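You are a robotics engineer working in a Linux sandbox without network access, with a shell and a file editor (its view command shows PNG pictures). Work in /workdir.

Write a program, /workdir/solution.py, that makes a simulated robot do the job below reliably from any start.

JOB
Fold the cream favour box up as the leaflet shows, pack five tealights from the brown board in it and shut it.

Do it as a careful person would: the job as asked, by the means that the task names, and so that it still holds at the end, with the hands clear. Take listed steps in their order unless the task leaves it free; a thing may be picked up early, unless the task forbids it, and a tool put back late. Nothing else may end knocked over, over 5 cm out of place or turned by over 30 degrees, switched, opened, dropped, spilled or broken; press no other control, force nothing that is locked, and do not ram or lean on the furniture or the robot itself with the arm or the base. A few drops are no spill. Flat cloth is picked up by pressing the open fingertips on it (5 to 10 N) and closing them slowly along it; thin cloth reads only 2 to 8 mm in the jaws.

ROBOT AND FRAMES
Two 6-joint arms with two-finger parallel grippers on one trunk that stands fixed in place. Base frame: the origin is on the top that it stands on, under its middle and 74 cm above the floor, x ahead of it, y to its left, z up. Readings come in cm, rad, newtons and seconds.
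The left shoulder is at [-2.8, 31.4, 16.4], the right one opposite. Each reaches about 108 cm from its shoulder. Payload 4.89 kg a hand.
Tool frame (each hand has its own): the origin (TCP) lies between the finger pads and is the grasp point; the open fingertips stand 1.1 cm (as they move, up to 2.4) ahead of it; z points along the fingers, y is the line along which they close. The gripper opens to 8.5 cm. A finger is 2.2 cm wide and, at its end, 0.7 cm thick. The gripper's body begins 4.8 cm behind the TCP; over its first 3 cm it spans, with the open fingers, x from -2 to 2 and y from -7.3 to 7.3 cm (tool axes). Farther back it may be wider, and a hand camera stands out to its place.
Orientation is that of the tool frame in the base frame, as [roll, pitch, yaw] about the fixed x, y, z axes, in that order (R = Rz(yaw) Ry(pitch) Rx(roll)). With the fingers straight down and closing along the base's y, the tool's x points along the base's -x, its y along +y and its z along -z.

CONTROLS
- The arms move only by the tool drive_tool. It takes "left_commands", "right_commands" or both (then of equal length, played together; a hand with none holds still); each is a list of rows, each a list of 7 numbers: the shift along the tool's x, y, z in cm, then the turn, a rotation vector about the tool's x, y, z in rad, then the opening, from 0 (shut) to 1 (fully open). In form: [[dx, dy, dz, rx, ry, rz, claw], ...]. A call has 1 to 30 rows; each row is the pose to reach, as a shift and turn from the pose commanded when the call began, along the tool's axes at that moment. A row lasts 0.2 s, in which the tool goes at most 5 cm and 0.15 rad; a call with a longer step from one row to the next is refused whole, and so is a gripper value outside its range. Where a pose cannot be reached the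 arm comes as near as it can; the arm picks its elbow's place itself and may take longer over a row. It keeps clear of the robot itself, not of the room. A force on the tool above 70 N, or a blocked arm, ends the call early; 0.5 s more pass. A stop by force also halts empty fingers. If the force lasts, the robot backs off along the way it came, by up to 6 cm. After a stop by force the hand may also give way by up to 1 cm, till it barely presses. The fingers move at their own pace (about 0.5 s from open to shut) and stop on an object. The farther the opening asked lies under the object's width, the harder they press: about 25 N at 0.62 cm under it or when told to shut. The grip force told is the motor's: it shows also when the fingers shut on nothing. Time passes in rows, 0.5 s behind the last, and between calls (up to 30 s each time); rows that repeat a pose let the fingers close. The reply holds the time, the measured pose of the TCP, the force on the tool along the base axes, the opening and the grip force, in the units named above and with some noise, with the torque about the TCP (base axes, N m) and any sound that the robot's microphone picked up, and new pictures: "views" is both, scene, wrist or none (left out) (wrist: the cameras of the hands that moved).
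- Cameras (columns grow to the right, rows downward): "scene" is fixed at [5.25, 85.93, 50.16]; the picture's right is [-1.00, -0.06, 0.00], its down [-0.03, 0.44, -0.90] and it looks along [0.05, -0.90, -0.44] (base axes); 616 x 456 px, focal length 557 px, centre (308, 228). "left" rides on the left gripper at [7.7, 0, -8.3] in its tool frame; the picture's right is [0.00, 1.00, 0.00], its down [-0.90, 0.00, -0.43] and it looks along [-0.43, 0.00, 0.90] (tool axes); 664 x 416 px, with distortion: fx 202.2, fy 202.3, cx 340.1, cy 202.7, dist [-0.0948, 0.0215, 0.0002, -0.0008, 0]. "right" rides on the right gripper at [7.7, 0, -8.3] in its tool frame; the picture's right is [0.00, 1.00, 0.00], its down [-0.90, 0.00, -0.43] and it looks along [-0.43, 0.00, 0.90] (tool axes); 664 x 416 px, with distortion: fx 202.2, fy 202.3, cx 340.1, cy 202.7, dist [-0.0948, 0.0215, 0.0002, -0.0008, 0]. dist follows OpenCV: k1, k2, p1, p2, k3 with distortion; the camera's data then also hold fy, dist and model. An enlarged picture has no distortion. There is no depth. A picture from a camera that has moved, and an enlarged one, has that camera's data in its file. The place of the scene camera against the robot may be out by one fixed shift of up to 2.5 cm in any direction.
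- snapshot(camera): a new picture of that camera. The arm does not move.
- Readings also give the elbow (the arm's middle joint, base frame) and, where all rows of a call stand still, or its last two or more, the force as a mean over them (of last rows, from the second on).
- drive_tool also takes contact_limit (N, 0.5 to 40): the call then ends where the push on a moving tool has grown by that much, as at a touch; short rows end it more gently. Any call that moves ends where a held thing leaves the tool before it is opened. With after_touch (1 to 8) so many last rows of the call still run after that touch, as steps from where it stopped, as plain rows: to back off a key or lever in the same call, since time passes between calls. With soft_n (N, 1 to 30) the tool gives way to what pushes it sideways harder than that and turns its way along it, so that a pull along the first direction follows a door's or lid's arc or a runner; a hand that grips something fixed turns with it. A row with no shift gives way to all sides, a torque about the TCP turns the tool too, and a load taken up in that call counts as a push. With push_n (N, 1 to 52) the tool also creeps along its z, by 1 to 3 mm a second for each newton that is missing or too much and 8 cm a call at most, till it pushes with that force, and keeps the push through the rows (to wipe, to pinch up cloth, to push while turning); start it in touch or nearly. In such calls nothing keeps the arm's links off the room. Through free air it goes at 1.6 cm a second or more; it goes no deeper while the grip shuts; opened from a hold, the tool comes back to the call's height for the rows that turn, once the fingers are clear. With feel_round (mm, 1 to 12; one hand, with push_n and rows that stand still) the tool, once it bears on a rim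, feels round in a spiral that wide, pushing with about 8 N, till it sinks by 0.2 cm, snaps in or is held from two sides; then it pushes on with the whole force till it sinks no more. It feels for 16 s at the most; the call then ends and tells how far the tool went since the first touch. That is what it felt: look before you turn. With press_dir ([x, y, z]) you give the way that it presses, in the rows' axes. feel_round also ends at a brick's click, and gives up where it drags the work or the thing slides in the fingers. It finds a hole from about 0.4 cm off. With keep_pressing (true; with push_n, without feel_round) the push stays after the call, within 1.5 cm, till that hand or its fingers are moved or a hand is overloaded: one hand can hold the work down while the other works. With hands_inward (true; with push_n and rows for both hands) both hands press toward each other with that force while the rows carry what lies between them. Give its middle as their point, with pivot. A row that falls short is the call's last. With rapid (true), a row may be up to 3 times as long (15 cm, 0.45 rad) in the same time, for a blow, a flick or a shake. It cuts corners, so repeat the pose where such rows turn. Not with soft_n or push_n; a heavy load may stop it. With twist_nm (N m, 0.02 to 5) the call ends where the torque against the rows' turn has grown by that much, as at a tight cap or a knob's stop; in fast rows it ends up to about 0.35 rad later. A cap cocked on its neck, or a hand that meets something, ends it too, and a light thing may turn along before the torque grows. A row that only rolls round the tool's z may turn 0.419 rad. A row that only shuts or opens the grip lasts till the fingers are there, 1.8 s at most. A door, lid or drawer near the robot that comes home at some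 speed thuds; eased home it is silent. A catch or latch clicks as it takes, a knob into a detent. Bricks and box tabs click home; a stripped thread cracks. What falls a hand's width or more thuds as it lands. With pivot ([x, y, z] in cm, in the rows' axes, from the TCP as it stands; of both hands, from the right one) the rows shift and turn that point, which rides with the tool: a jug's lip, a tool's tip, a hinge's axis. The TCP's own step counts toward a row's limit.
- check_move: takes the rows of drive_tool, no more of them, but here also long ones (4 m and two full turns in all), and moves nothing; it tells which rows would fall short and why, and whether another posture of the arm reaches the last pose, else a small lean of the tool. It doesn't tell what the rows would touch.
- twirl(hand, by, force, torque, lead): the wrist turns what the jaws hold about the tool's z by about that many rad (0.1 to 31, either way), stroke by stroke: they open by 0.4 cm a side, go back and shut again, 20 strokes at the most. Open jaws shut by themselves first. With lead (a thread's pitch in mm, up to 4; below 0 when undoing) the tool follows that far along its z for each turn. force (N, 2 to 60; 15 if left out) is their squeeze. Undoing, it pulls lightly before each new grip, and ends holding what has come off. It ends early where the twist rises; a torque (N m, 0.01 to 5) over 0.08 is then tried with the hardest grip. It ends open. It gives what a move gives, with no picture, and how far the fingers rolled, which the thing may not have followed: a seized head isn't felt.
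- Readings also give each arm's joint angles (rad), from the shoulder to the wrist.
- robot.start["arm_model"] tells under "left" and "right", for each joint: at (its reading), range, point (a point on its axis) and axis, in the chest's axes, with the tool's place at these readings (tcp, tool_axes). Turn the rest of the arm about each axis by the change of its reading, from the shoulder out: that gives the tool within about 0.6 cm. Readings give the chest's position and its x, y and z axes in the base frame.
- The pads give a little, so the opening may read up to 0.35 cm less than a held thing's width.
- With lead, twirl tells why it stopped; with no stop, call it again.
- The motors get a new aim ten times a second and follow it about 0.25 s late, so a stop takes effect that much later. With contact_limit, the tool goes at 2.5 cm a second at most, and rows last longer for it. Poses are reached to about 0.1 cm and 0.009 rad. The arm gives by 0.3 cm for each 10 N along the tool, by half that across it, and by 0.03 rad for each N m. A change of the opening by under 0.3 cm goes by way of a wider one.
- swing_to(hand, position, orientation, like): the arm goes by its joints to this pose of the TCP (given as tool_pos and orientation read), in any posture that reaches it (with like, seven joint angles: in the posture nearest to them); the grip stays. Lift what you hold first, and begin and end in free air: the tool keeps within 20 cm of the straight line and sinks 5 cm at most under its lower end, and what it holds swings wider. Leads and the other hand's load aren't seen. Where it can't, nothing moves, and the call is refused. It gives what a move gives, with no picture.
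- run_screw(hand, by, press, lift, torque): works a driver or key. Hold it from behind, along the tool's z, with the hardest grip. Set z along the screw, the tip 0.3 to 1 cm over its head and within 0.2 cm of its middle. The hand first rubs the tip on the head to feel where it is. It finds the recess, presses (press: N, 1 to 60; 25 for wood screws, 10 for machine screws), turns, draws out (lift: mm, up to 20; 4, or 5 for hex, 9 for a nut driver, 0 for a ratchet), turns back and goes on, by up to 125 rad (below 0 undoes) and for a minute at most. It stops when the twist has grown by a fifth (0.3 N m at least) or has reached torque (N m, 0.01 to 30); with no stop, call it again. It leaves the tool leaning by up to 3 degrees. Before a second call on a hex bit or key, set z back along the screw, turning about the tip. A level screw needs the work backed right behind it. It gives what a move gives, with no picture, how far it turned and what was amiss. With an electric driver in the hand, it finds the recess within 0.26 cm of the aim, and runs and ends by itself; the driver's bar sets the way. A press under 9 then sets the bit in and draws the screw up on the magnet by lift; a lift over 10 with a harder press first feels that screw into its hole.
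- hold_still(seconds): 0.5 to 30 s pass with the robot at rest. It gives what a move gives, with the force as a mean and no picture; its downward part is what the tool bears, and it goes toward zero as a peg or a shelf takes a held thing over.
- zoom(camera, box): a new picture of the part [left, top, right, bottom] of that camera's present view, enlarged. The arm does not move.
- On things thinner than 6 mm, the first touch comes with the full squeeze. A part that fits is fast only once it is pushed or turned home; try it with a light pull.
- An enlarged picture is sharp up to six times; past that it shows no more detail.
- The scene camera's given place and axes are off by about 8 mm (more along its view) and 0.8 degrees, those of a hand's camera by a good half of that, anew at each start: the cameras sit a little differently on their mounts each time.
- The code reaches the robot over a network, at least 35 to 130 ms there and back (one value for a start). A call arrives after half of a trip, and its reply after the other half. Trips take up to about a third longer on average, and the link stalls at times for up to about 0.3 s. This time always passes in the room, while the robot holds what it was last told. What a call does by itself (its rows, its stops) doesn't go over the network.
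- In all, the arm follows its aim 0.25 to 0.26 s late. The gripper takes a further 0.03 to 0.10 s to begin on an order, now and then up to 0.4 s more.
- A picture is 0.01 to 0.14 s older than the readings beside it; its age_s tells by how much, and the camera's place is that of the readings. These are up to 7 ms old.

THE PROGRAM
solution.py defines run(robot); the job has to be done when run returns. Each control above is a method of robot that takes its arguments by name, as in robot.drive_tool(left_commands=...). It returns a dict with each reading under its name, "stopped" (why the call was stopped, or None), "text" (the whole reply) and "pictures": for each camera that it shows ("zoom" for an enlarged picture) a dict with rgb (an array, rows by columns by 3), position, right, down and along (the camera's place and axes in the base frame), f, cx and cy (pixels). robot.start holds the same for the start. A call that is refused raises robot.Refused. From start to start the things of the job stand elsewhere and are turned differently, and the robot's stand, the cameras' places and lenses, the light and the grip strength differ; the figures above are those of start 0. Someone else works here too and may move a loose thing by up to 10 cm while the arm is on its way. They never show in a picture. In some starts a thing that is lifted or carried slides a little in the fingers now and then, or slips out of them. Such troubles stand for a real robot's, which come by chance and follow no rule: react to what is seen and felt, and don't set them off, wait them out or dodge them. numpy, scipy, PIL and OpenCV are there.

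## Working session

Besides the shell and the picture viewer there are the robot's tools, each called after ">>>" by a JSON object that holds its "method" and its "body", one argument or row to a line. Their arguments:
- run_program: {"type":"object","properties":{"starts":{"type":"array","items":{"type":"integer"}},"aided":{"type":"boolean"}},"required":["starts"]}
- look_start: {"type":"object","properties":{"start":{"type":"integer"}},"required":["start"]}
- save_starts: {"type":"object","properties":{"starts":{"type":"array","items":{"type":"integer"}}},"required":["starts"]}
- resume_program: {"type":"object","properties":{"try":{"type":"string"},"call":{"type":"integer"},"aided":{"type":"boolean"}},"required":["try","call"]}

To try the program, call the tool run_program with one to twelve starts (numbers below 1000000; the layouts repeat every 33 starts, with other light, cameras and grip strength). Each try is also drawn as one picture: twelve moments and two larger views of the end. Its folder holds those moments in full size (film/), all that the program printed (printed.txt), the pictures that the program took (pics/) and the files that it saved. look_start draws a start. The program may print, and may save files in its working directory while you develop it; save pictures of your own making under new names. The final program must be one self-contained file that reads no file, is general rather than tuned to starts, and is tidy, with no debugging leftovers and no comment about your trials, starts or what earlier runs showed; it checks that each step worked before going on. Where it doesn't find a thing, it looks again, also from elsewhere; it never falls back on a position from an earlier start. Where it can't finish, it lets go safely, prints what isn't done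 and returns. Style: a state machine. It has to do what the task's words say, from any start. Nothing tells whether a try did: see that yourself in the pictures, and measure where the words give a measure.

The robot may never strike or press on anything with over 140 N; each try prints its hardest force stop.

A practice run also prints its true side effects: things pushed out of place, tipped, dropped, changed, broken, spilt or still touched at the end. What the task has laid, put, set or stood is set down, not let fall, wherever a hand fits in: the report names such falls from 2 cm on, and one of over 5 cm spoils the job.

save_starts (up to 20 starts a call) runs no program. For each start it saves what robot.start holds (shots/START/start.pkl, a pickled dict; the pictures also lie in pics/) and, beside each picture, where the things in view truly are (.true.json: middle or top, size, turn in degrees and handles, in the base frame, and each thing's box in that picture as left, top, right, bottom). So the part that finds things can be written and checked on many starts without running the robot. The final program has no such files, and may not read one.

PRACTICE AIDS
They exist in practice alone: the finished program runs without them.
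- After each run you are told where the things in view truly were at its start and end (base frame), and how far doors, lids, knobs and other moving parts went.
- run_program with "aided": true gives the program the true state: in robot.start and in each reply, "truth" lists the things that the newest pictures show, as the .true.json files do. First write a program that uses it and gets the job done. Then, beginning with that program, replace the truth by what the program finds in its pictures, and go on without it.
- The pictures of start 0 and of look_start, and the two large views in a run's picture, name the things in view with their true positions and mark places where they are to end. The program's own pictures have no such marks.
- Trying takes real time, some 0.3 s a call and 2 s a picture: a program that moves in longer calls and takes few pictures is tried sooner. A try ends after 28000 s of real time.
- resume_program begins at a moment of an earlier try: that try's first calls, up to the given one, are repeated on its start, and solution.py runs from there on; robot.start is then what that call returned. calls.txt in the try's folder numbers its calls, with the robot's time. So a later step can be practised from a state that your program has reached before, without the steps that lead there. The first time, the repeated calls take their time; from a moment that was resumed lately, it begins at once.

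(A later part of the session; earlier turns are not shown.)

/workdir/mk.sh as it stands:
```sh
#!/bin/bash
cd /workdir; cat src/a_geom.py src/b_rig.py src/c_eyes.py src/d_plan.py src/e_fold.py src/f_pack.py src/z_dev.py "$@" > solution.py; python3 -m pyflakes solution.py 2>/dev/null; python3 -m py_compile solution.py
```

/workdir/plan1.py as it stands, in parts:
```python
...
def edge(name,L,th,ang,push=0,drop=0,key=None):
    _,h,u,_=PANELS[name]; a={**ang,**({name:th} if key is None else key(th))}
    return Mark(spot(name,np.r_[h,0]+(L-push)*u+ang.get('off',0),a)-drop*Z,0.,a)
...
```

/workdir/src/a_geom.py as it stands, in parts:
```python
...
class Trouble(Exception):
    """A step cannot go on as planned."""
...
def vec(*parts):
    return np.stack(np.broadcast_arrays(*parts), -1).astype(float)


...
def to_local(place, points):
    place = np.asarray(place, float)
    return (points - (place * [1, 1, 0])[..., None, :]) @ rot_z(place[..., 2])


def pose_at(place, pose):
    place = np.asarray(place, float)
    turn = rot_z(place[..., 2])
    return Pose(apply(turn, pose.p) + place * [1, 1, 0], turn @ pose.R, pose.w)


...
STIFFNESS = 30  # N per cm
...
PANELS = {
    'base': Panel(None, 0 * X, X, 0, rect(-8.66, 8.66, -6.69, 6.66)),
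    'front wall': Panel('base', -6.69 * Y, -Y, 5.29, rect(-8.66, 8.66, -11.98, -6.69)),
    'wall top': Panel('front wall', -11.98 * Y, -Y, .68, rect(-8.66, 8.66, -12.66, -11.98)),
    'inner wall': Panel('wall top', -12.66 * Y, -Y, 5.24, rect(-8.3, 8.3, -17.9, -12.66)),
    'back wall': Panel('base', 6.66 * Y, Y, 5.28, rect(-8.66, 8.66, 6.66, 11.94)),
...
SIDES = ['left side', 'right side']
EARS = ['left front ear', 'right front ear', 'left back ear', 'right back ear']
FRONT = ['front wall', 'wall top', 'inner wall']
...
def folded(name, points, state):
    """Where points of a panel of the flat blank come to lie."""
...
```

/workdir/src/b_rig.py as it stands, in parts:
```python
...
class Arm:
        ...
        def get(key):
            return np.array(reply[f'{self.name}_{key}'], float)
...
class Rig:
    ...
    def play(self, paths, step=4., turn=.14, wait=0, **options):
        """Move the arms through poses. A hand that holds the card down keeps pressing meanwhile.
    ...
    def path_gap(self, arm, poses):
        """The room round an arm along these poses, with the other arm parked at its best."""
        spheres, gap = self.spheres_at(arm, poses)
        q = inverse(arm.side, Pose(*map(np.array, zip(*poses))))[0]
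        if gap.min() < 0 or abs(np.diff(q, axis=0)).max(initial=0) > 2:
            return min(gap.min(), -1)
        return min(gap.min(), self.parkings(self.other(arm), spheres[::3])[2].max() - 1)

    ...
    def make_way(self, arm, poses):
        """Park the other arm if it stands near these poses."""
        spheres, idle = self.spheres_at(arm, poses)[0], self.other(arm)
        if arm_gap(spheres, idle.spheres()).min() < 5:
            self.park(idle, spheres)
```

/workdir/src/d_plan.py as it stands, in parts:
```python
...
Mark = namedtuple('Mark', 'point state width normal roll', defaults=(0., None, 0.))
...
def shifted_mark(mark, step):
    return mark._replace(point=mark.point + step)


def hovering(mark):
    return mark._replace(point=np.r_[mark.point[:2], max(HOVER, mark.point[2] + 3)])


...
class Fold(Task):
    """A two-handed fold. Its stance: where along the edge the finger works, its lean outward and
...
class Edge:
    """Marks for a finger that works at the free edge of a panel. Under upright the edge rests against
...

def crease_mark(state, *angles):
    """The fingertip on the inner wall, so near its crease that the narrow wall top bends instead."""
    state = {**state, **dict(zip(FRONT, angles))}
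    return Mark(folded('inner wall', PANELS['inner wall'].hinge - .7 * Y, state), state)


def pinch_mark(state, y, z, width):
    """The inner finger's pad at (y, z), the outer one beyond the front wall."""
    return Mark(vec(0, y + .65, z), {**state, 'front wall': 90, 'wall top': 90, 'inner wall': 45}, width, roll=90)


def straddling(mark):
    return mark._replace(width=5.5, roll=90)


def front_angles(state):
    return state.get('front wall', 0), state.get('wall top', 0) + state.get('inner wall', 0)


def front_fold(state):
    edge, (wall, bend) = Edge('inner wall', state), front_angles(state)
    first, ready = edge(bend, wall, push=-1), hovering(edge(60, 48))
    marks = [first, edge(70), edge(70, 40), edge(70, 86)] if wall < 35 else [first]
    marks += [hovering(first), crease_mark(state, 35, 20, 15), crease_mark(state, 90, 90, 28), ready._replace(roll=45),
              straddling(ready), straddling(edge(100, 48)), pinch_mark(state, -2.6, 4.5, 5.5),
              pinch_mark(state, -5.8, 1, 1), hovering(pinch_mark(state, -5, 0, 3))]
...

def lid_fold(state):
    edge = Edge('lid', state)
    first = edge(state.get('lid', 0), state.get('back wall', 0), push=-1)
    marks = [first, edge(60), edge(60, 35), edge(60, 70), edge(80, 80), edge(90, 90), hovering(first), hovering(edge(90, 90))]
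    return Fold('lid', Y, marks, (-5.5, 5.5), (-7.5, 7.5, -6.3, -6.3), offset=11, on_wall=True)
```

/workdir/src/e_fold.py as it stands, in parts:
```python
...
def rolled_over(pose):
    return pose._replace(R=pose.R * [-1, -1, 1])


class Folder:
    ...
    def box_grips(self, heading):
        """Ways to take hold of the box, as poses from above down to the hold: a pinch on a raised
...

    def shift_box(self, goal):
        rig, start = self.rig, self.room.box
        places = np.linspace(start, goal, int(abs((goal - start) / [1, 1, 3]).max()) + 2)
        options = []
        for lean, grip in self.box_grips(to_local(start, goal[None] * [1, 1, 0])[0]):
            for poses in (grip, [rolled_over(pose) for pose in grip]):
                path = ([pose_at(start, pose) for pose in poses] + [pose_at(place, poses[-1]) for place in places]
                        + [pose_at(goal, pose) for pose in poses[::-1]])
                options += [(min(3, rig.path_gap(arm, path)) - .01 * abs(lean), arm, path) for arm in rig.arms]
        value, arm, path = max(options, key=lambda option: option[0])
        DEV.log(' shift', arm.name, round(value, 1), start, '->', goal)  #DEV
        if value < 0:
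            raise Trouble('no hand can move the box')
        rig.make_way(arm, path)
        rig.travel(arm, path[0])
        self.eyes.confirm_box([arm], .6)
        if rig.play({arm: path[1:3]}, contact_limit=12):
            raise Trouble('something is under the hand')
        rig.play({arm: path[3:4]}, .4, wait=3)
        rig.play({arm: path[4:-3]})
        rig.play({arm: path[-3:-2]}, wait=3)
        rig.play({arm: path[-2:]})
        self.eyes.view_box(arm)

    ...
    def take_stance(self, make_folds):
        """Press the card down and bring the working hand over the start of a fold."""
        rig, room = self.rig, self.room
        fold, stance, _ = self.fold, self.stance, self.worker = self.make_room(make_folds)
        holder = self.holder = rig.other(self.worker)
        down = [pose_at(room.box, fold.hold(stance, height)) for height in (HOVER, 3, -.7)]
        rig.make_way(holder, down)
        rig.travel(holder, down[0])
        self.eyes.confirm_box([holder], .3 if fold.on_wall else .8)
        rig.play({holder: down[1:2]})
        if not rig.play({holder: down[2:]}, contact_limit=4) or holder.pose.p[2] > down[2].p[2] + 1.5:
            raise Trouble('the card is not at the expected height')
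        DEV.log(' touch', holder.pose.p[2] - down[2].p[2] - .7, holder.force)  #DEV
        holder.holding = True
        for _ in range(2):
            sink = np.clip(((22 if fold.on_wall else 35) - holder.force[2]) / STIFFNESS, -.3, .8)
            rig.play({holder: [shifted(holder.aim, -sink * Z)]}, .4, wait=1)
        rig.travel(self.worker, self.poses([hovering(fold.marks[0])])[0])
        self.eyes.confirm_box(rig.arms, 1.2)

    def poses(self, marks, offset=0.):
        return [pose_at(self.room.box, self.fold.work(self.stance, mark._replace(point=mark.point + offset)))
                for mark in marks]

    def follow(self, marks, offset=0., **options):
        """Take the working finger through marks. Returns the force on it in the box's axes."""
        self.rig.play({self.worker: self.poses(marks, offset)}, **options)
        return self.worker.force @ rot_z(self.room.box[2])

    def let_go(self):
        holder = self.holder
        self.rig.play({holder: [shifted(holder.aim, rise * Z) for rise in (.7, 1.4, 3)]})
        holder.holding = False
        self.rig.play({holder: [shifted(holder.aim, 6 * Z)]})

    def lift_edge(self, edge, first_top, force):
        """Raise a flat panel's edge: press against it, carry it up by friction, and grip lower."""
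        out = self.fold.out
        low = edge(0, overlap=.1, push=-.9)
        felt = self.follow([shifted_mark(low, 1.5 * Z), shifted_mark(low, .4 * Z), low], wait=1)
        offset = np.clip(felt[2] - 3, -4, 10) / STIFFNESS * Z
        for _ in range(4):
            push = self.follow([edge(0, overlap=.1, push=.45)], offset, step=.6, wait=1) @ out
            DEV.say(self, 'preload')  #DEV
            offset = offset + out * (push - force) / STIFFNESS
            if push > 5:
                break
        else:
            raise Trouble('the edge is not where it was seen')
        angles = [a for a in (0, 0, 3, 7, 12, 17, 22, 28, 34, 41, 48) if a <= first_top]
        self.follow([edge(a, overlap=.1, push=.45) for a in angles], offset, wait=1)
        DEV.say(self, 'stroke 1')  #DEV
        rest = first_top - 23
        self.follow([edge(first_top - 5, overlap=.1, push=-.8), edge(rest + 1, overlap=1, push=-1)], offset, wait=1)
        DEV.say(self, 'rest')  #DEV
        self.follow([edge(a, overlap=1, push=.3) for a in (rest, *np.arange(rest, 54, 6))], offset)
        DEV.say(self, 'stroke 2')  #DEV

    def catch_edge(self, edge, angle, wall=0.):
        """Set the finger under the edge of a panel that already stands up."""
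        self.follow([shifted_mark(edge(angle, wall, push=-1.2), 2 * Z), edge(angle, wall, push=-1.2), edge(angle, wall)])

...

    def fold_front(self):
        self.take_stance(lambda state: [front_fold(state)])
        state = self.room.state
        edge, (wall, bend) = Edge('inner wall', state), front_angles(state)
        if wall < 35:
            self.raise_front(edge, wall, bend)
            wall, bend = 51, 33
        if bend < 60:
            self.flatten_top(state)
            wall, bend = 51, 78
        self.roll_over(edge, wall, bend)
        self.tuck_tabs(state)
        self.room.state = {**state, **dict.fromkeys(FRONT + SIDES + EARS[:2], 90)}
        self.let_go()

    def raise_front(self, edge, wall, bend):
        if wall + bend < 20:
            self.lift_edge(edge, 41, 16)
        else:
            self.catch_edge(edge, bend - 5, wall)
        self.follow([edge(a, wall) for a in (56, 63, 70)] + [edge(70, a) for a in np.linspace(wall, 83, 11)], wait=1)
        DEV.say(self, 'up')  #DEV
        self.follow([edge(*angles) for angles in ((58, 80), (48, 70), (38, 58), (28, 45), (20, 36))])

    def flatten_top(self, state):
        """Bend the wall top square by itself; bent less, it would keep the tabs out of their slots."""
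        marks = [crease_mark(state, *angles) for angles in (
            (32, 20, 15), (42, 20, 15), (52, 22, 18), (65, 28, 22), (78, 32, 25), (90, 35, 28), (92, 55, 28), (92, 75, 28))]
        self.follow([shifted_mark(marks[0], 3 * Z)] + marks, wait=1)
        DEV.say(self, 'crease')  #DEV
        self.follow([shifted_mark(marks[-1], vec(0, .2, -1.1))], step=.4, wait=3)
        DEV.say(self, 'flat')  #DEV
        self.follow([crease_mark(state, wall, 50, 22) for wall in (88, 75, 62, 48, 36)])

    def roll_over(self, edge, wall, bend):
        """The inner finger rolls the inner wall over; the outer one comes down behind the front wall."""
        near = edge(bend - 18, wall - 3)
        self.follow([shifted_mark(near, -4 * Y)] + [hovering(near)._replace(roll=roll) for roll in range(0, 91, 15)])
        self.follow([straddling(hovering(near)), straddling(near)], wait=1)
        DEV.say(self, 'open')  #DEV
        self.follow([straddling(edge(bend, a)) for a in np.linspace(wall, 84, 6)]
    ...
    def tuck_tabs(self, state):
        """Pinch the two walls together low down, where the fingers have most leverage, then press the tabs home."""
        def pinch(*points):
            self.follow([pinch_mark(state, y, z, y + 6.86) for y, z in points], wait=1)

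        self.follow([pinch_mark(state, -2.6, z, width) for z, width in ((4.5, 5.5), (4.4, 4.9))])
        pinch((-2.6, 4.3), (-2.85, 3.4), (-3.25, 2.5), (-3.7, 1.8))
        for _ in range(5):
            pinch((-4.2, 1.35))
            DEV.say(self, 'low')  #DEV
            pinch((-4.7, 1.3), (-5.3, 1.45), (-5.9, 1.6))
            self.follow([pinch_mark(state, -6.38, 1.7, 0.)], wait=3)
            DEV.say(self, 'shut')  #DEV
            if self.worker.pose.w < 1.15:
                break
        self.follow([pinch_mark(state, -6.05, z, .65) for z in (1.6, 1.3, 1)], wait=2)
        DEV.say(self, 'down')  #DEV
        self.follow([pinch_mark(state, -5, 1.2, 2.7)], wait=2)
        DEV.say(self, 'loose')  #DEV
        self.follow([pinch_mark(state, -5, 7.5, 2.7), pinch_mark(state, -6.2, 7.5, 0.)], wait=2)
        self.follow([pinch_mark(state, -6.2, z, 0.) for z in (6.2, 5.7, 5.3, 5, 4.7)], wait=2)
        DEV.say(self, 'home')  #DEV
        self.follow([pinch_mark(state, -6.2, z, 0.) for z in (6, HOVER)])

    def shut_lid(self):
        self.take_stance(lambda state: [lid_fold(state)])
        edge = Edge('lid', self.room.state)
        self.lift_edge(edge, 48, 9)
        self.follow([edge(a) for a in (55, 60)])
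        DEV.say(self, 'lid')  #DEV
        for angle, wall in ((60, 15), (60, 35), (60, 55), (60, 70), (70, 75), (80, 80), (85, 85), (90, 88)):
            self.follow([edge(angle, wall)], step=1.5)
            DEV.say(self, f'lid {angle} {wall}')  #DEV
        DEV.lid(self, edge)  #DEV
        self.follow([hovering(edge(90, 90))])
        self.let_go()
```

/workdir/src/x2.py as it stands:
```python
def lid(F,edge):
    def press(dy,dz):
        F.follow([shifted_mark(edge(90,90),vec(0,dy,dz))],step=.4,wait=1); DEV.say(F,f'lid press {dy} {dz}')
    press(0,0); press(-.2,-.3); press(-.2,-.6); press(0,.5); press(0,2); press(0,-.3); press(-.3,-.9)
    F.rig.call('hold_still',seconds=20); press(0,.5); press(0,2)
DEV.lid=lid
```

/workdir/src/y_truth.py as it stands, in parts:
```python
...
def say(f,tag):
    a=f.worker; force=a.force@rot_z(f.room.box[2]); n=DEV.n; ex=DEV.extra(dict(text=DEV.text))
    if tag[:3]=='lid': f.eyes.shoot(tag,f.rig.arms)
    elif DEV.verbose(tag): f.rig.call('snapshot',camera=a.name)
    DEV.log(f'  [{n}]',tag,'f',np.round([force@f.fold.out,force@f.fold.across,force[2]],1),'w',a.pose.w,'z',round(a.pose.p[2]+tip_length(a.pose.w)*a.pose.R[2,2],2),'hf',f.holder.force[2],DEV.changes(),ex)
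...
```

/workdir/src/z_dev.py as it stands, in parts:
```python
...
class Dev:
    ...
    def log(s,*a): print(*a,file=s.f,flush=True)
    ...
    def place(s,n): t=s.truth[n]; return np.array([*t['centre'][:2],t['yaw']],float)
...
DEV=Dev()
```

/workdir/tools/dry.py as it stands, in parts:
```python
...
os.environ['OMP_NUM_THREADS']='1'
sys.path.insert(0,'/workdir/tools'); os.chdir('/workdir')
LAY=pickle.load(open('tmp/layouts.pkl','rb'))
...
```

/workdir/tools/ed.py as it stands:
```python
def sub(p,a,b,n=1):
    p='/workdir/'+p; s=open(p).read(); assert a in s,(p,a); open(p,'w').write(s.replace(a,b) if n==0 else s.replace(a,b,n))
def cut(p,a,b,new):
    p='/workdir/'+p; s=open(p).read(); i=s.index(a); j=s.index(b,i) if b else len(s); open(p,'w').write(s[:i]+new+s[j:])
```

```bash
cd /workdir; for d in $(ls -d runs/* | tail -4); do echo "#### $d"; grep TROUBLE $d/log.txt; sed -n '/== fold_front/,$p' $d/log.txt | grep -v "stop: .*by as much" | grep -Ev "plan |touch|preload|stroke|rest f|gripped|ear 50| shift" | sed -e 's/  */ /g' -e 's/left/L/g; s/right/R/g; s/front/F/g; s/back/B/g; s/ wall//g; s/hf [0-9.]*//' | cut -c1-150; done
```

```text
#### runs/040_start1
TROUBLE stopped in row 5 (left hand): the force on the tool passed its limit at 70 N (the readings are from after the stop); the commanded pose is now the measured one
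== fold_F
 [173] up f [0.1 0.3 2.9] w 0.0 z 8.2  inner=53.0 top=17.9 F=83.9 R F ear=89.1 
 [176] crease f [ 4.6 0.3 11.1] w 0.0 z 6.01  top=52.1 inner=45.0 F=90.8 R F ear=100.1 L F ear=99.9 L side=88.0 
 [178] flat f [ 0.5 5.1 29.5] w 0.0 z 5.47  top=96.5 inner=27.3 R F ear=92.4 L F ear=92.3 L side=90.3 
 [182] open f [-0. -0.9 -0.7] w 5.47 z 8.65  top=50.1 F=43.9 R F ear=89.1 
 [184] catch f [ 2.2 -0.5 3.6] w 5.52 z 4.94  inner=37.6 top=81.4 F=38.6 L F ear=87.5 
 stop: stopped in row 5 (L hand): the force on the tool passed its limit at 70 N (the readings are from after the stop); the commanded pose is now the
TROUBLE stopped in row 5 (L hand): the force on the tool passed its limit at 70 N (the readings are from after the stop); the commanded pose is now th
[191] t=414.3 view L [ 16.7 14. 110. ] inner=19.1 top=56.8 F=41.2
== fold_F
 [202] open f [-0.7 0.1 1.3] w 5.46 z 8.18  
 [204] catch f [1.3 2.2 2.9] w 5.51 z 5.12  inner=26.3 top=87.7 F=37.7 
 [208] low f [0.6 2.6 7.4] w 5.33 z 2.02  F=60.3 L F ear=119.8 R F ear=118.1 L side=86.1 
 [211] shut f [ 2. -1.3 3.1] w 4.9 z 2.11  F=48.7 L F ear=97.0 R F ear=96.1 
 [213] low f [3.2 0.1 4.5] w 4.79 z 1.82  F=56.7 L F ear=109.4 R F ear=108.7 
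 [216] shut f [ 1.3 -2.3 2.7] w 4.63 z 2.08  F=47.0 L F ear=90.4 R F ear=89.7 L side=87.7 
 [218] low f [3.7 0.3 5.2] w 4.63 z 1.86  F=55.0 L F ear=102.0 R F ear=101.4 
 [221] shut f [ 0.1 -0.4 1.8] w 4.52 z 2.12  F=46.3 top=89.6 L F ear=88.4 R F ear=89.7 
 stop: stopped in row 2 (R hand): the held thing L the tool; the commanded pose is now the measured one | [ 1.27 0.04 2.68 2.86 1.97 -0.67] [ 1.04 0.4
 stop: stopped in row 1 (R hand): the held thing L the tool; the commanded pose is now the measured one | [ 1.27 0.03 2.68 2.86 1.96 -0.68] [ 1.04 0.4
 [225] low f [1.3 0.5 6.4] w 4.5 z 1.78  F=55.1 top=87.5 L F ear=98.2 R F ear=98.7 L side=89.6 
 [228] shut f [ 1.3 -0.3 2.1] w 4.38 z 2.01  F=45.6 top=90.1 L F ear=87.7 R F ear=87.6 
 stop: stopped in row 2 (R hand): the held thing L the tool; the commanded pose is now the measured one | [ 1.27 0.04 2.68 2.88 1.97 -0.67] [ 1.04 0.4
 stop: stopped in row 1 (R hand): the held thing L the tool; the commanded pose is now the measured one | [ 1.26 0.04 2.68 2.87 1.96 -0.68] [ 1.04 0.4
 stop: stopped in row 1 (R hand): the held thing L the tool; the commanded pose is now the measured one | [ 1.27 0.04 2.68 2.87 1.96 -0.68] [ 1.04 0.4
 stop: stopped in row 1 (R hand): the held thing L the tool; the commanded pose is now the measured one | [ 1.27 0.04 2.68 2.88 1.96 -0.67] [ 1.04 0.4
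 stop: stopped in row 1 (R hand): the held thing L the tool; the commanded pose is now the measured one | [ 1.28 0.04 2.67 2.87 1.97 -0.66] [ 1.04 0.4
 stop: stopped in row 1 (R hand): the held thing L the tool; the commanded pose is now the measured one | [ 1.27 0.04 2.67 2.87 1.96 -0.67] [ 1.04 0.4
 stop: stopped in row 1 (R hand): the held thing L the tool; the commanded pose is now the measured one | [ 1.27 0.04 2.68 2.89 1.96 -0.68] [ 1.04 0.4
 stop: stopped in row 1 (R hand): the held thing L the tool; the commanded pose is now the measured one | [ 1.27 0.04 2.67 2.87 1.96 -0.67] [ 1.04 0.4
 stop: stopped in row 1 (R hand): the held thing L the tool; the commanded pose is now the measured one | [ 1.27 0.04 2.68 2.89 1.96 -0.68] [ 1.04 0.4
 stop: stopped in row 1 (R hand): the held thing L the tool; the commanded pose is now the measured one | [ 1.27 0.04 2.67 2.88 1.96 -0.67] [ 1.04 0.4
 [240] low f [0.4 2.6 8. ] w 4.26 z 1.85  inner=27.9 F=50.3 top=88.5 
 [243] shut f [0.3 2.2 4. ] w 4.14 z 1.89  F=41.6 top=91.3 
 [245] down f [1.1 0.3 8.5] w 4.26 z 1.49  
 stop: stopped in row 3 (R hand): the held thing L the tool; the commanded pose is now the measured one | [ 1.27 0.04 2.67 2.87 1.97 -0.67] [ 1.03 0.4
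 stop: stopped in row 1 (R hand): the held thing L the tool; the commanded pose is now the measured one | [ 1.27 0.04 2.68 2.88 1.97 -0.67] [ 1.03 0.4
 stop: stopped in row 1 (R hand): the held thing L the tool; the commanded pose is now the measured one | [ 1.26 0.04 2.68 2.88 1.96 -0.68] [ 1.03 0.4
 stop: stopped in row 1 (R hand): the held thing L the tool; the commanded pose is now the measured one | [ 1.27 0.04 2.68 2.88 1.96 -0.67] [ 1.03 0.4
 stop: stopped in row 1 (R hand): the held thing L the tool; the commanded pose is now the measured one | [ 1.27 0.04 2.67 2.87 1.97 -0.68] [ 1.03 0.4
 [252] loose f [3.2 0.3 3.8] w 4.15 z 1.52  R F ear=91.8 L side=92.0 
 stop: stopped in row 1 (R hand): the held thing L the tool; the commanded pose is now the measured one | [ 1.27 0.04 2.68 2.88 1.96 -0.67] [ 1.03 0.4
 stop: stopped in row 5 (R hand): the held thing L the tool; the commanded pose is now the measured one | [ 1.26 0.04 2.68 2.88 1.96 -0.68] [ 1.03 0.3
 [257] home f [ 0.6 0.4 -0.4] w 0.0 z 4.83  inner=15.7 top=52.8 R F ear=89.7 
[265] t=530.1 view R [ 16.4 14.6 109. ] R side=90.7
#### runs/040_start11
TROUBLE stopped in row 5 (right hand): the force on the tool passed its limit at 75 N (the readings are from after the stop); the commanded pose is now the measured one
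TROUBLE stopped in row 5 (right hand): the force on the tool passed its limit at 73 N (the readings are from after the stop); the commanded pose is now the measured one
== fold_F
 [186] up f [ 0.7 -0.3 2.5] w 0.0 z 8.32  inner=43.2 top=26.1 F=83.1 R F ear=89.1 
 [189] crease f [ 3.2 -0.7 7.8] w 0.0 z 6.0  top=57.4 inner=34.7 F=91.0 L F ear=103.9 R F ear=103.9 
 [191] flat f [ 8.5 -4.7 28.8] w 0.0 z 5.68  top=77.9 inner=20.8 
 [195] open f [-0.9 0.6 0.4] w 5.57 z 8.76  top=38.9 F=38.6 L F ear=89.4 
 [197] catch f [ 0.6 -0.8 3.4] w 5.61 z 4.99  inner=38.1 F=33.6 top=80.8 R F ear=89.0 
 stop: stopped in row 5 (R hand): the force on the tool passed its limit at 75 N (the readings are from after the stop); the commanded pose is now the
TROUBLE stopped in row 5 (R hand): the force on the tool passed its limit at 75 N (the readings are from after the stop); the commanded pose is now th
[204] t=463.1 view R [22.1 11.6 21. ] inner=16.0 top=56.9 F=43.6
== fold_F
 [216] open f [ 0.1 -0.6 0.1] w 5.54 z 8.5  
 [218] catch f [0.2 0.3 2.1] w 5.54 z 5.05  inner=22.9 top=92.4 F=36.0 
 stop: stopped in row 5 (R hand): the force on the tool passed its limit at 73 N (the readings are from after the stop); the commanded pose is now the
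TROUBLE stopped in row 5 (R hand): the force on the tool passed its limit at 73 N (the readings are from after the stop); the commanded pose is now th
[225] t=503.2 view R [21.9 12.2 21. ] inner=14.5 top=58.1 F=44.3
#### runs/040_start25
== fold_F
 [187] up f [ 0.5 -0.1 2.6] w 0.04 z 8.23  inner=51.7 top=21.7 F=81.1 L F ear=88.8 R F ear=88.9 
 [190] crease f [ 4.1 -0.8 9.7] w 0.04 z 6.01  top=52.7 inner=42.5 F=90.8 L F ear=98.7 R F ear=98.7 
 [192] flat f [ 6.8 -3.9 25.7] w 0.04 z 5.7  top=77.0 inner=25.3 
 [196] open f [-1.8 -0.2 0.8] w 5.51 z 8.92  top=38.4 F=48.6 R F ear=88.9 L F ear=88.4 
 [198] catch f [-0.8 0.8 2. ] w 5.51 z 5.04  top=69.9 inner=41.7 F=81.0 
 [202] low f [-1.8 -0.1 3.5] w 2.68 z 1.65  inner=57.8 top=97.1 F=89.1 
 [205] shut f [ 4.1 -0.3 0.5] w 0.91 z 1.8  inner=110.1 top=69.9 
 [207] down f [ 6.4 -1.2 15.2] w 0.91 z 1.74  inner=105.9 top=74.4 
 [209] loose f [0.3 0.1 0. ] w 2.64 z 1.35  inner=103.9 
 note: heard: click, click
 [212] home f [-0.8 -4.9 21.2] w 0.0 z 5.63  top=86.7 inner=92.5 heard: click, click
[219] t=495.6 view R [21.7 12.8 24. ] L side=89.9
== fold_flap ['L wing', 'R wing', 'flap']
 [236] over f [-0.5 -0.9 3.7] w 0.0 z 1.7  
[243] t=562.8 view R [21.6 12.7 24. ] 
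== fold_flap ['L wing', 'flap']
[254] t=603.3 view L [24.2 7.4 29. ] 
 [272] over f [0.4 0.3 2.3] w 0.01 z 1.76  
[278] t=662.9 view L [24.2 7.4 29. ] 
== fold_flap ['flap']
[287] t=692.0 view L [ 25. 6.9 -10. ] 
 [305] over f [0.1 0.2 2. ] w 0.0 z 1.48  
[311] t=753.0 view R [ 25. 6.8 -10. ] 
== shut_lid
 [328] lid f [-0.3 0.1 0.1] w 0.0 z 10.22  L F ear=90.0 lid=12.5 
 [331] lid 60 15 f [-0.3 -0.4 -0.3] w 0.0 z 12.9  
 [334] lid 60 35 f [-0.1 -0. -0.3] w 0.0 z 14.98  
 [337] lid 60 55 f [-0.5 1. 0.1] w 0.0 z 15.36  
 [340] lid 60 70 f [0.1 1.1 0.4] w 0.0 z 14.33  
 [343] lid 70 75 f [-0.2 -0.7 -0.1] w 0.0 z 12.38  
 [346] lid 80 80 f [ 0. -0.2 0.6] w 0.0 z 9.82  
 [349] lid 85 85 f [-0.4 -0.4 0.2] w 0.0 z 7.99  
 [352] lid 90 88 f [ 0.5 -0.8 0.2] w 0.0 z 6.52  
 [355] lid press 0 0 f [-1. 0.8 -0.2] w 0.0 z 6.1  
 [358] lid press -0.2 -0.3 f [0.3 0.2 0. ] w 0.0 z 5.81  
 [361] lid press -0.2 -0.6 f [-0.3 -0.7 0.3] w 0.0 z 5.53  
 [364] lid press 0 0.5 f [ 0.6 -0.6 0.5] w 0.0 z 6.52  
 [367] lid press 0 2 f [ 0.6 -0.8 0. ] w 0.0 z 8.04  
 [370] lid press 0 -0.3 f [-0.8 -0.6 -0.5] w 0.0 z 5.77  
 [373] lid press -0.3 -0.9 f [ 0. -0.2 0. ] w 0.0 z 5.2  
 [377] lid press 0 0.5 f [-0.3 -0.4 0.5] w 0.0 z 6.55  
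 [380] lid press 0 2 f [0.7 0.3 0.6] w 0.0 z 8.11  
[389] t=853.9 view R [ 25.1 6.7 -11. ] 
#### runs/040_start4
== fold_F
 [186] up f [ 0.3 -1.3 2.9] w 0.0 z 8.35  inner=18.9 top=55.0 F=74.8 
 [189] crease f [-1. 1.2 10.8] w 0.0 z 6.3  inner=12.2 F=90.2 L F ear=93.5 R F ear=89.8 
 [191] flat f [-0.9 0.2 28.2] w 0.0 z 5.72  top=78.9 inner=14.1 L F ear=96.4 L side=87.3 
 [195] open f [0.4 0.8 2.1] w 5.47 z 9.06  inner=10.8 top=54.3 L side=85.4 F=36.3 L F ear=89.4 
 [197] catch f [ 1.8 -1.9 4.3] w 5.57 z 5.28  inner=14.7 top=86.6 F=41.6 
 [201] low f [30.1 -1.5 43.7] w 3.33 z 3.79  inner=-10.2 top=130.0 F=30.4 L side=91.1 R side=90.6 
 [204] shut f [21.2 1.1 37.5] w 2.95 z 3.61  top=132.8 F=26.4 L F ear=87.2 
 stop: stopped in row 2 (L hand): the held thing L the tool; the commanded pose is now the measured one | [1.04 0.72 1.61 2.68 1.3 0.07] [-0.39 -0.3 2
 [207] low f [5.6 0.8 4.3] w 2.73 z 1.66  inner=7.8 L F ear=101.4 F=0.5 top=157.0 R F ear=101.5 
 [210] shut f [-7.2 -1.3 10.8] w 0.66 z 1.93  inner=64.8 L F ear=89.9 top=104.3 R F ear=90.1 L side=88.8 
 [212] down f [-10. -0. 17.3] w 0.84 z 1.5  inner=74.2 top=99.8 L side=90.7 
 [214] loose f [-0.9 0.4 1.9] w 2.73 z 1.22  inner=58.1 L F ear=95.9 top=119.2 R F ear=95.9 
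 [217] home f [ 0. 0.1 -0.3] w 0.02 z 4.62  inner=37.2 L F ear=89.4 F=13.3 top=83.3 R F ear=89.0 
[224] t=506.7 view L [ 29.3 35. 120. ] 
== fold_F
 [236] up f [-0.9 -0.3 -0.2] w 0.02 z 7.95  
 [239] crease f [ 0.6 -0.1 0.2] w 0.02 z 5.7  
 [241] flat f [0.4 0.3 0.5] w 0.02 z 4.53  
 [245] open f [ 0.6 1.1 -0.5] w 5.59 z 8.86  
 [247] catch f [-0.2 1.2 0. ] w 5.59 z 4.92  top=87.0 
 [251] low f [-0.4 -1.6 1. ] w 2.65 z 1.55  inner=50.7 R F ear=99.1 F=6.7 top=123.0 L side=88.0 L F ear=99.1 
 [254] shut f [-0.7 -0. 0.9] w 0.03 z 1.81  inner=56.4 R F ear=95.5 F=3.8 top=114.6 L F ear=95.6 R side=85.6 
 [256] down f [0.1 0.8 1.4] w 0.74 z 1.06  inner=53.0 F=7.2 R F ear=99.6 top=127.2 L F ear=99.6 
 [258] loose f [ 0.2 -0.1 -0.9] w 2.71 z 1.19  F=8.8 R F ear=103.1 
 [261] home f [0. 0. 0.6] w 0.0 z 4.88  R F ear=100.8 
[268] t=574.5 view L [ 29.4 35.1 120. ] 
```

```bash
cd /workdir; grep -hE "stroke 1|preload|rest f|stroke 2" runs/040_start25/log.txt | tail -21 | cut -c1-110; cat > tmp/p1.py <<'EOF'
import sys; sys.path.insert(0,'/workdir/tools')
from ed import *
cut('src/d_plan.py',"def crease_mark","def lid_fold",'''def crease_mark(state, *angles):
    """The inner finger on the inner wall, so near its crease that the narrow wall top bends instead."""
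    state = {**state, **dict(zip(FRONT, angles))}
    return Mark(folded('inner wall', PANELS['inner wall'].hinge - .7 * Y, state), state, 2.2, roll=90)


def pinch_mark(state, y, z, width):
    """The inner finger's pad at (y, z), the outer one beyond the front wall."""
    return Mark(vec(0, y + .65, z), {**state, 'front wall': 90, 'wall top': 90, 'inner wall': 45}, width, roll=90)


def front_angles(state):
    return state.get('front wall', 0), state.get('wall top', 0) + state.get('inner wall', 0)


def front_fold(state):
    edge, (wall, bend) = Edge('inner wall', state), front_angles(state)
    first, behind = edge(bend, wall, push=-1), crease_mark(state, 20, 10, 5)
    marks = [first, edge(70), edge(70, 40), edge(70, 86), hovering(first)] if wall < 30 else []
    marks += [hovering(behind)._replace(roll=45), hovering(behind), behind, crease_mark(state, 90, 90, 28),
              pinch_mark(state, -3.5, 4, 3.6), pinch_mark(state, -5.8, 1, 1), hovering(pinch_mark(state, -5, 0, 3))]
    return Fold('inner wall', -Y, marks, (-2, 2), (-6.5, 6.5, 1.5, 5), (-8, -1), (90, 270, 90, 270), 6)


''')
cut('src/e_fold.py',"    def lift_edge","    def catch_edge",'''    def press_edge(self, mark, offset, force):
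        """Press the finger against a panel's edge. Returns the offset from the marks that gives this force."""
        out = self.fold.out
        for _ in range(4):
            push = self.follow([mark], offset, step=.6, wait=1) @ out
            DEV.say(self, 'preload')  #DEV
            offset = offset + out * (push - force) / STIFFNESS
            if push > 4:
                return offset
        raise Trouble('the edge is not where it was seen')

    def lift_edge(self, edge, first_top, force):
        """Raise a flat panel's edge: press against it, carry it up by friction, and grip lower."""
        low = edge(0, overlap=.1, push=-.9)
        felt = self.follow([shifted_mark(low, 1.5 * Z), shifted_mark(low, .4 * Z), low], wait=1)
        offset = self.press_edge(edge(0, overlap=.1, push=.45), np.clip(felt[2] - 3, -4, 10) / STIFFNESS * Z, force)
        angles = [a for a in (0, 0, 3, 7, 12, 17, 22, 28, 34, 41, 48) if a <= first_top]
        self.follow([edge(a, overlap=.1, push=.45) for a in angles], offset, wait=1)
        DEV.say(self, 'stroke 1')  #DEV
        self.follow([edge(a, overlap=.1, push=-.8) for a in (first_top - 5, 22)] + [edge(12, overlap=1.1, push=-1)], offset)
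        offset = self.press_edge(edge(12, overlap=1.1, push=.3), offset, .7 * force)
        self.follow([edge(a, overlap=1.1, push=.3) for a in (12, 17, 23, 29, 36, 43, 50)], offset)
        DEV.say(self, 'stroke 2')  #DEV

''')
cut('src/e_fold.py',"    def fold_front","        for _ in range(5):",'''    def fold_front(self):
        self.take_stance(lambda state: [front_fold(state)])
        state = self.room.state
        if state.get('front wall', 0) < 30:
            self.raise_front(state)
            self.roll_over(state, 42, 22, 18)
        else:
            self.roll_over(state, *(state[name] for name in FRONT))
        self.tuck_tabs(state)
        self.room.state = {**state, **dict.fromkeys(FRONT + SIDES + EARS[:2], 90)}
        self.let_go()

    def raise_front(self, state):
        edge, (wall, bend) = Edge('inner wall', state), front_angles(state)
        if wall + bend < 15:
            self.lift_edge(edge, 48, 16)
        else:
            self.catch_edge(edge, bend - 5, wall)
        self.follow([edge(a, wall) for a in (56, 63, 70)] + [edge(70, a) for a in np.linspace(wall, 86, 11)], wait=15)
        DEV.say(self, 'up')  #DEV
        self.follow([edge(*angles) for angles in ((58, 80), (48, 70), (38, 58), (28, 45), (20, 33), (12, 25))])
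        behind = hovering(crease_mark(state, 20, 10, 5))
        self.follow([behind._replace(roll=roll, width=0.) for roll in range(0, 91, 15)])

    def roll_over(self, state, wall, top, inner):
        """Push the front wall upright and bend its top square; bent less, it would keep the tabs out of
        their slots. The outer finger comes down behind the wall as the inner one slides on."""
        behind = crease_mark(state, 20, 10, 5)
        rising = np.linspace([wall - 10, top, inner], [91, max(top, 35), max(inner, 28)], 7)
        self.follow([hovering(behind), behind] + [crease_mark(state, *angles) for angles in rising]
                    + [crease_mark(state, 92, angle, 28) for angle in (55, 75)], wait=1)
        DEV.say(self, 'crease')  #DEV
        self.follow([pinch_mark(state, -5.75, 4.8, 2.2)], step=.4, wait=10)
        DEV.say(self, 'flat')  #DEV
        self.follow([pinch_mark(state, *mark) for mark in ((-5.4, 5.1, 2.2), (-4.9, 5., 2.5), (-4.3, 4.7, 2.9))], wait=1)
        DEV.say(self, 'slid')  #DEV

    def tuck_tabs(self, state):
        """Pinch the two walls together low down, where the fingers have most leverage, then press the tabs home."""
        def pinch(*points):
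            self.follow([pinch_mark(state, y, z, y + 6.86) for y, z in points], wait=1)

        marks = [pinch_mark(state, *mark) for mark in ((-3.7, 4.2, 3.4), (-3.5, 3, 3.4), (-3.7, 1.8, 3.1))]
        if self.rig.play({self.worker: self.poses(marks)}, contact_limit=25):
            raise Trouble('the front wall did not come upright')
''')
sub('src/y_truth.py',"if tag[:3]=='lid': f.eyes","if tag[:3]=='lid' and tag[4:6] not in ('60','70'): f.eyes")
EOF
python3 tmp/p1.py; ./mk.sh src/y_truth.py src/x1.py src/x2.py; (timeout 500 python3 tools/dry.py 25 & timeout 500 python3 tools/dry.py 4; wait)
```

```text
  [61] stroke 2 f [8.  1.5 5.3] w 0.01 z 3.76 hf 33.8  
  [183] preload f [12.8 -0.   5.9] w 0.04 z 0.17 hf 32.2  
  [184] stroke 1 f [ 9.2 -3.7  4.7] w 0.04 z 3.78 hf 31.6  
  [185] rest f [-0.  -0.8  0.5] w 0.04 z 1.1 hf 32.1  
  [186] stroke 2 f [16.9 -3.1 11.9] w 0.04 z 3.71 hf 32.0  
  [231] preload f [19.6  0.1  0.6] w 0.0 z 0.34 hf 38.5  
  [232] stroke 1 f [12.1 -2.4  5. ] w 0.0 z 2.72 hf 39.0  
  [233] rest f [ 0.2 -0.5  0.2] w 0.0 z 0.29 hf 38.1  
  [234] stroke 2 f [ 5.5 -0.4  3.6] w 0.0 z 2.76 hf 39.1  
  [267] preload f [17.4 -2.2  1.5] w 0.01 z 0.31 hf 28.0 right wing=92.3 
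  [268] stroke 1 f [11.7 -4.   3.5] w 0.01 z 2.61 hf 28.8  
  [269] rest f [-0.5  0.6 -0.1] w 0.01 z 0.55 hf 29.0  
  [270] stroke 2 f [11.4 -0.   4.6] w 0.01 z 2.93 hf 29.3  
  [300] preload f [10.4 -1.2 -0.6] w 0.0 z 0.25 hf 36.0 left wing=89.7 
  [301] stroke 1 f [ 9.1 -2.   2.2] w 0.0 z 2.8 hf 34.8  
  [302] rest f [-0.5  0.  -0.3] w 0.0 z 0.23 hf 33.6  
  [303] stroke 2 f [6.2 1.3 3.1] w 0.0 z 3.05 hf 34.1  
  [324] preload f [ 9.8 -2.1  1.2] w 0.0 z 0.39 hf 19.5 flap=95.7 
  [325] stroke 1 f [3.1 0.8 0.4] w 0.0 z 9.61 hf 20.3  
  [326] rest f [ 0.2 -0.2 -0.1] w 0.0 z 4.79 hf 19.5  
  [327] stroke 2 f [-0.2  0.2 -0.7] w 0.0 z 8.66 hf 19.8  
25 0100010101000000 bad 0 sim 962 cpu 111
log /workdir/tmp/dry6391.txt
4 01001TROUBLE turn_ear [['right front ear']] no hand can move the box bad 0 sim 363 cpu 143
log /workdir/tmp/dry6392.txt
```

```bash
cd /workdir; cat > tmp/p1.py <<'EOF'
import sys; sys.path.insert(0,'/workdir/tools')
from ed import *
cut('src/e_fold.py',"        self.follow([edge(a, overlap=.1, push=-.8) for a in (first_top - 5, 22)]","        DEV.say(self, 'stroke 2')",'''        overlap = .55 + .11 * edge.panel.length
        self.follow([edge(a, overlap=.1, push=-.8) for a in (first_top - 5, 22)] + [edge(12, 0, overlap, -1)], offset)
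        offset = self.press_edge(edge(12, 0, overlap, .3), offset, 10)
        self.follow([edge(a, 0, overlap, .3) for a in (12, 17, 23, 29, 36, 43, 50)], offset)
''')
sub('src/e_fold.py',"self.lift_edge(edge, 48, 9)","self.lift_edge(edge, 41, 12)")
sub('src/e_fold.py',"(22 if fold.on_wall else 35)","(30 if fold.on_wall else 35)")
cut('src/e_fold.py',"    def shift_box","        rig.make_way(arm, path)",'''    def shift_plan(self, goal):
        """The best (clearance, arm, poses) for taking the box to a place."""
        start, options = self.room.box, []
        places = np.linspace(start, goal, int(abs((goal - start) / [1, 1, 3]).max()) + 2)
        for lean, grip in self.box_grips(to_local(start, goal[None] * [1, 1, 0])[0]):
            for poses in (grip, [rolled_over(pose) for pose in grip]):
                path = ([pose_at(start, pose) for pose in poses] + [pose_at(place, poses[-1]) for place in places]
                        + [pose_at(goal, pose) for pose in poses[::-1]])
                options += [(min(3, self.rig.path_gap(arm, path)) - .01 * abs(lean), arm, path) for arm in self.rig.arms]
        return max(options, key=lambda option: option[0])

    def shift_box(self, goal):
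        """Move the box to a place, or part of the way if no hand can follow it so far."""
        rig = self.rig
        for share in (1, .65, .35):
            value, arm, path = self.shift_plan(self.room.box + share * (goal - self.room.box))
            DEV.log(' shift', arm.name, share, round(value, 1), self.room.box, '->', goal)  #DEV
            if value > .3:
                break
        else:
            return
''')
EOF
python3 tmp/p1.py; ./mk.sh src/y_truth.py src/x1.py src/x2.py; grep -E "shift|moved" tmp/dry6392.txt | tail -4
```

```text
 plan moved right front ear 0.6 [  32.29   34.56 -231.95]
 plan moved right front ear -1.1 [  16.67   10.78 -240.97]
 plan moved right front ear 0.7 [  32.28   34.56 -231.82]
 shift right -0.1 [  21.9    18.56 -192.8 ] -> [  32.28   34.56 -231.82]
```

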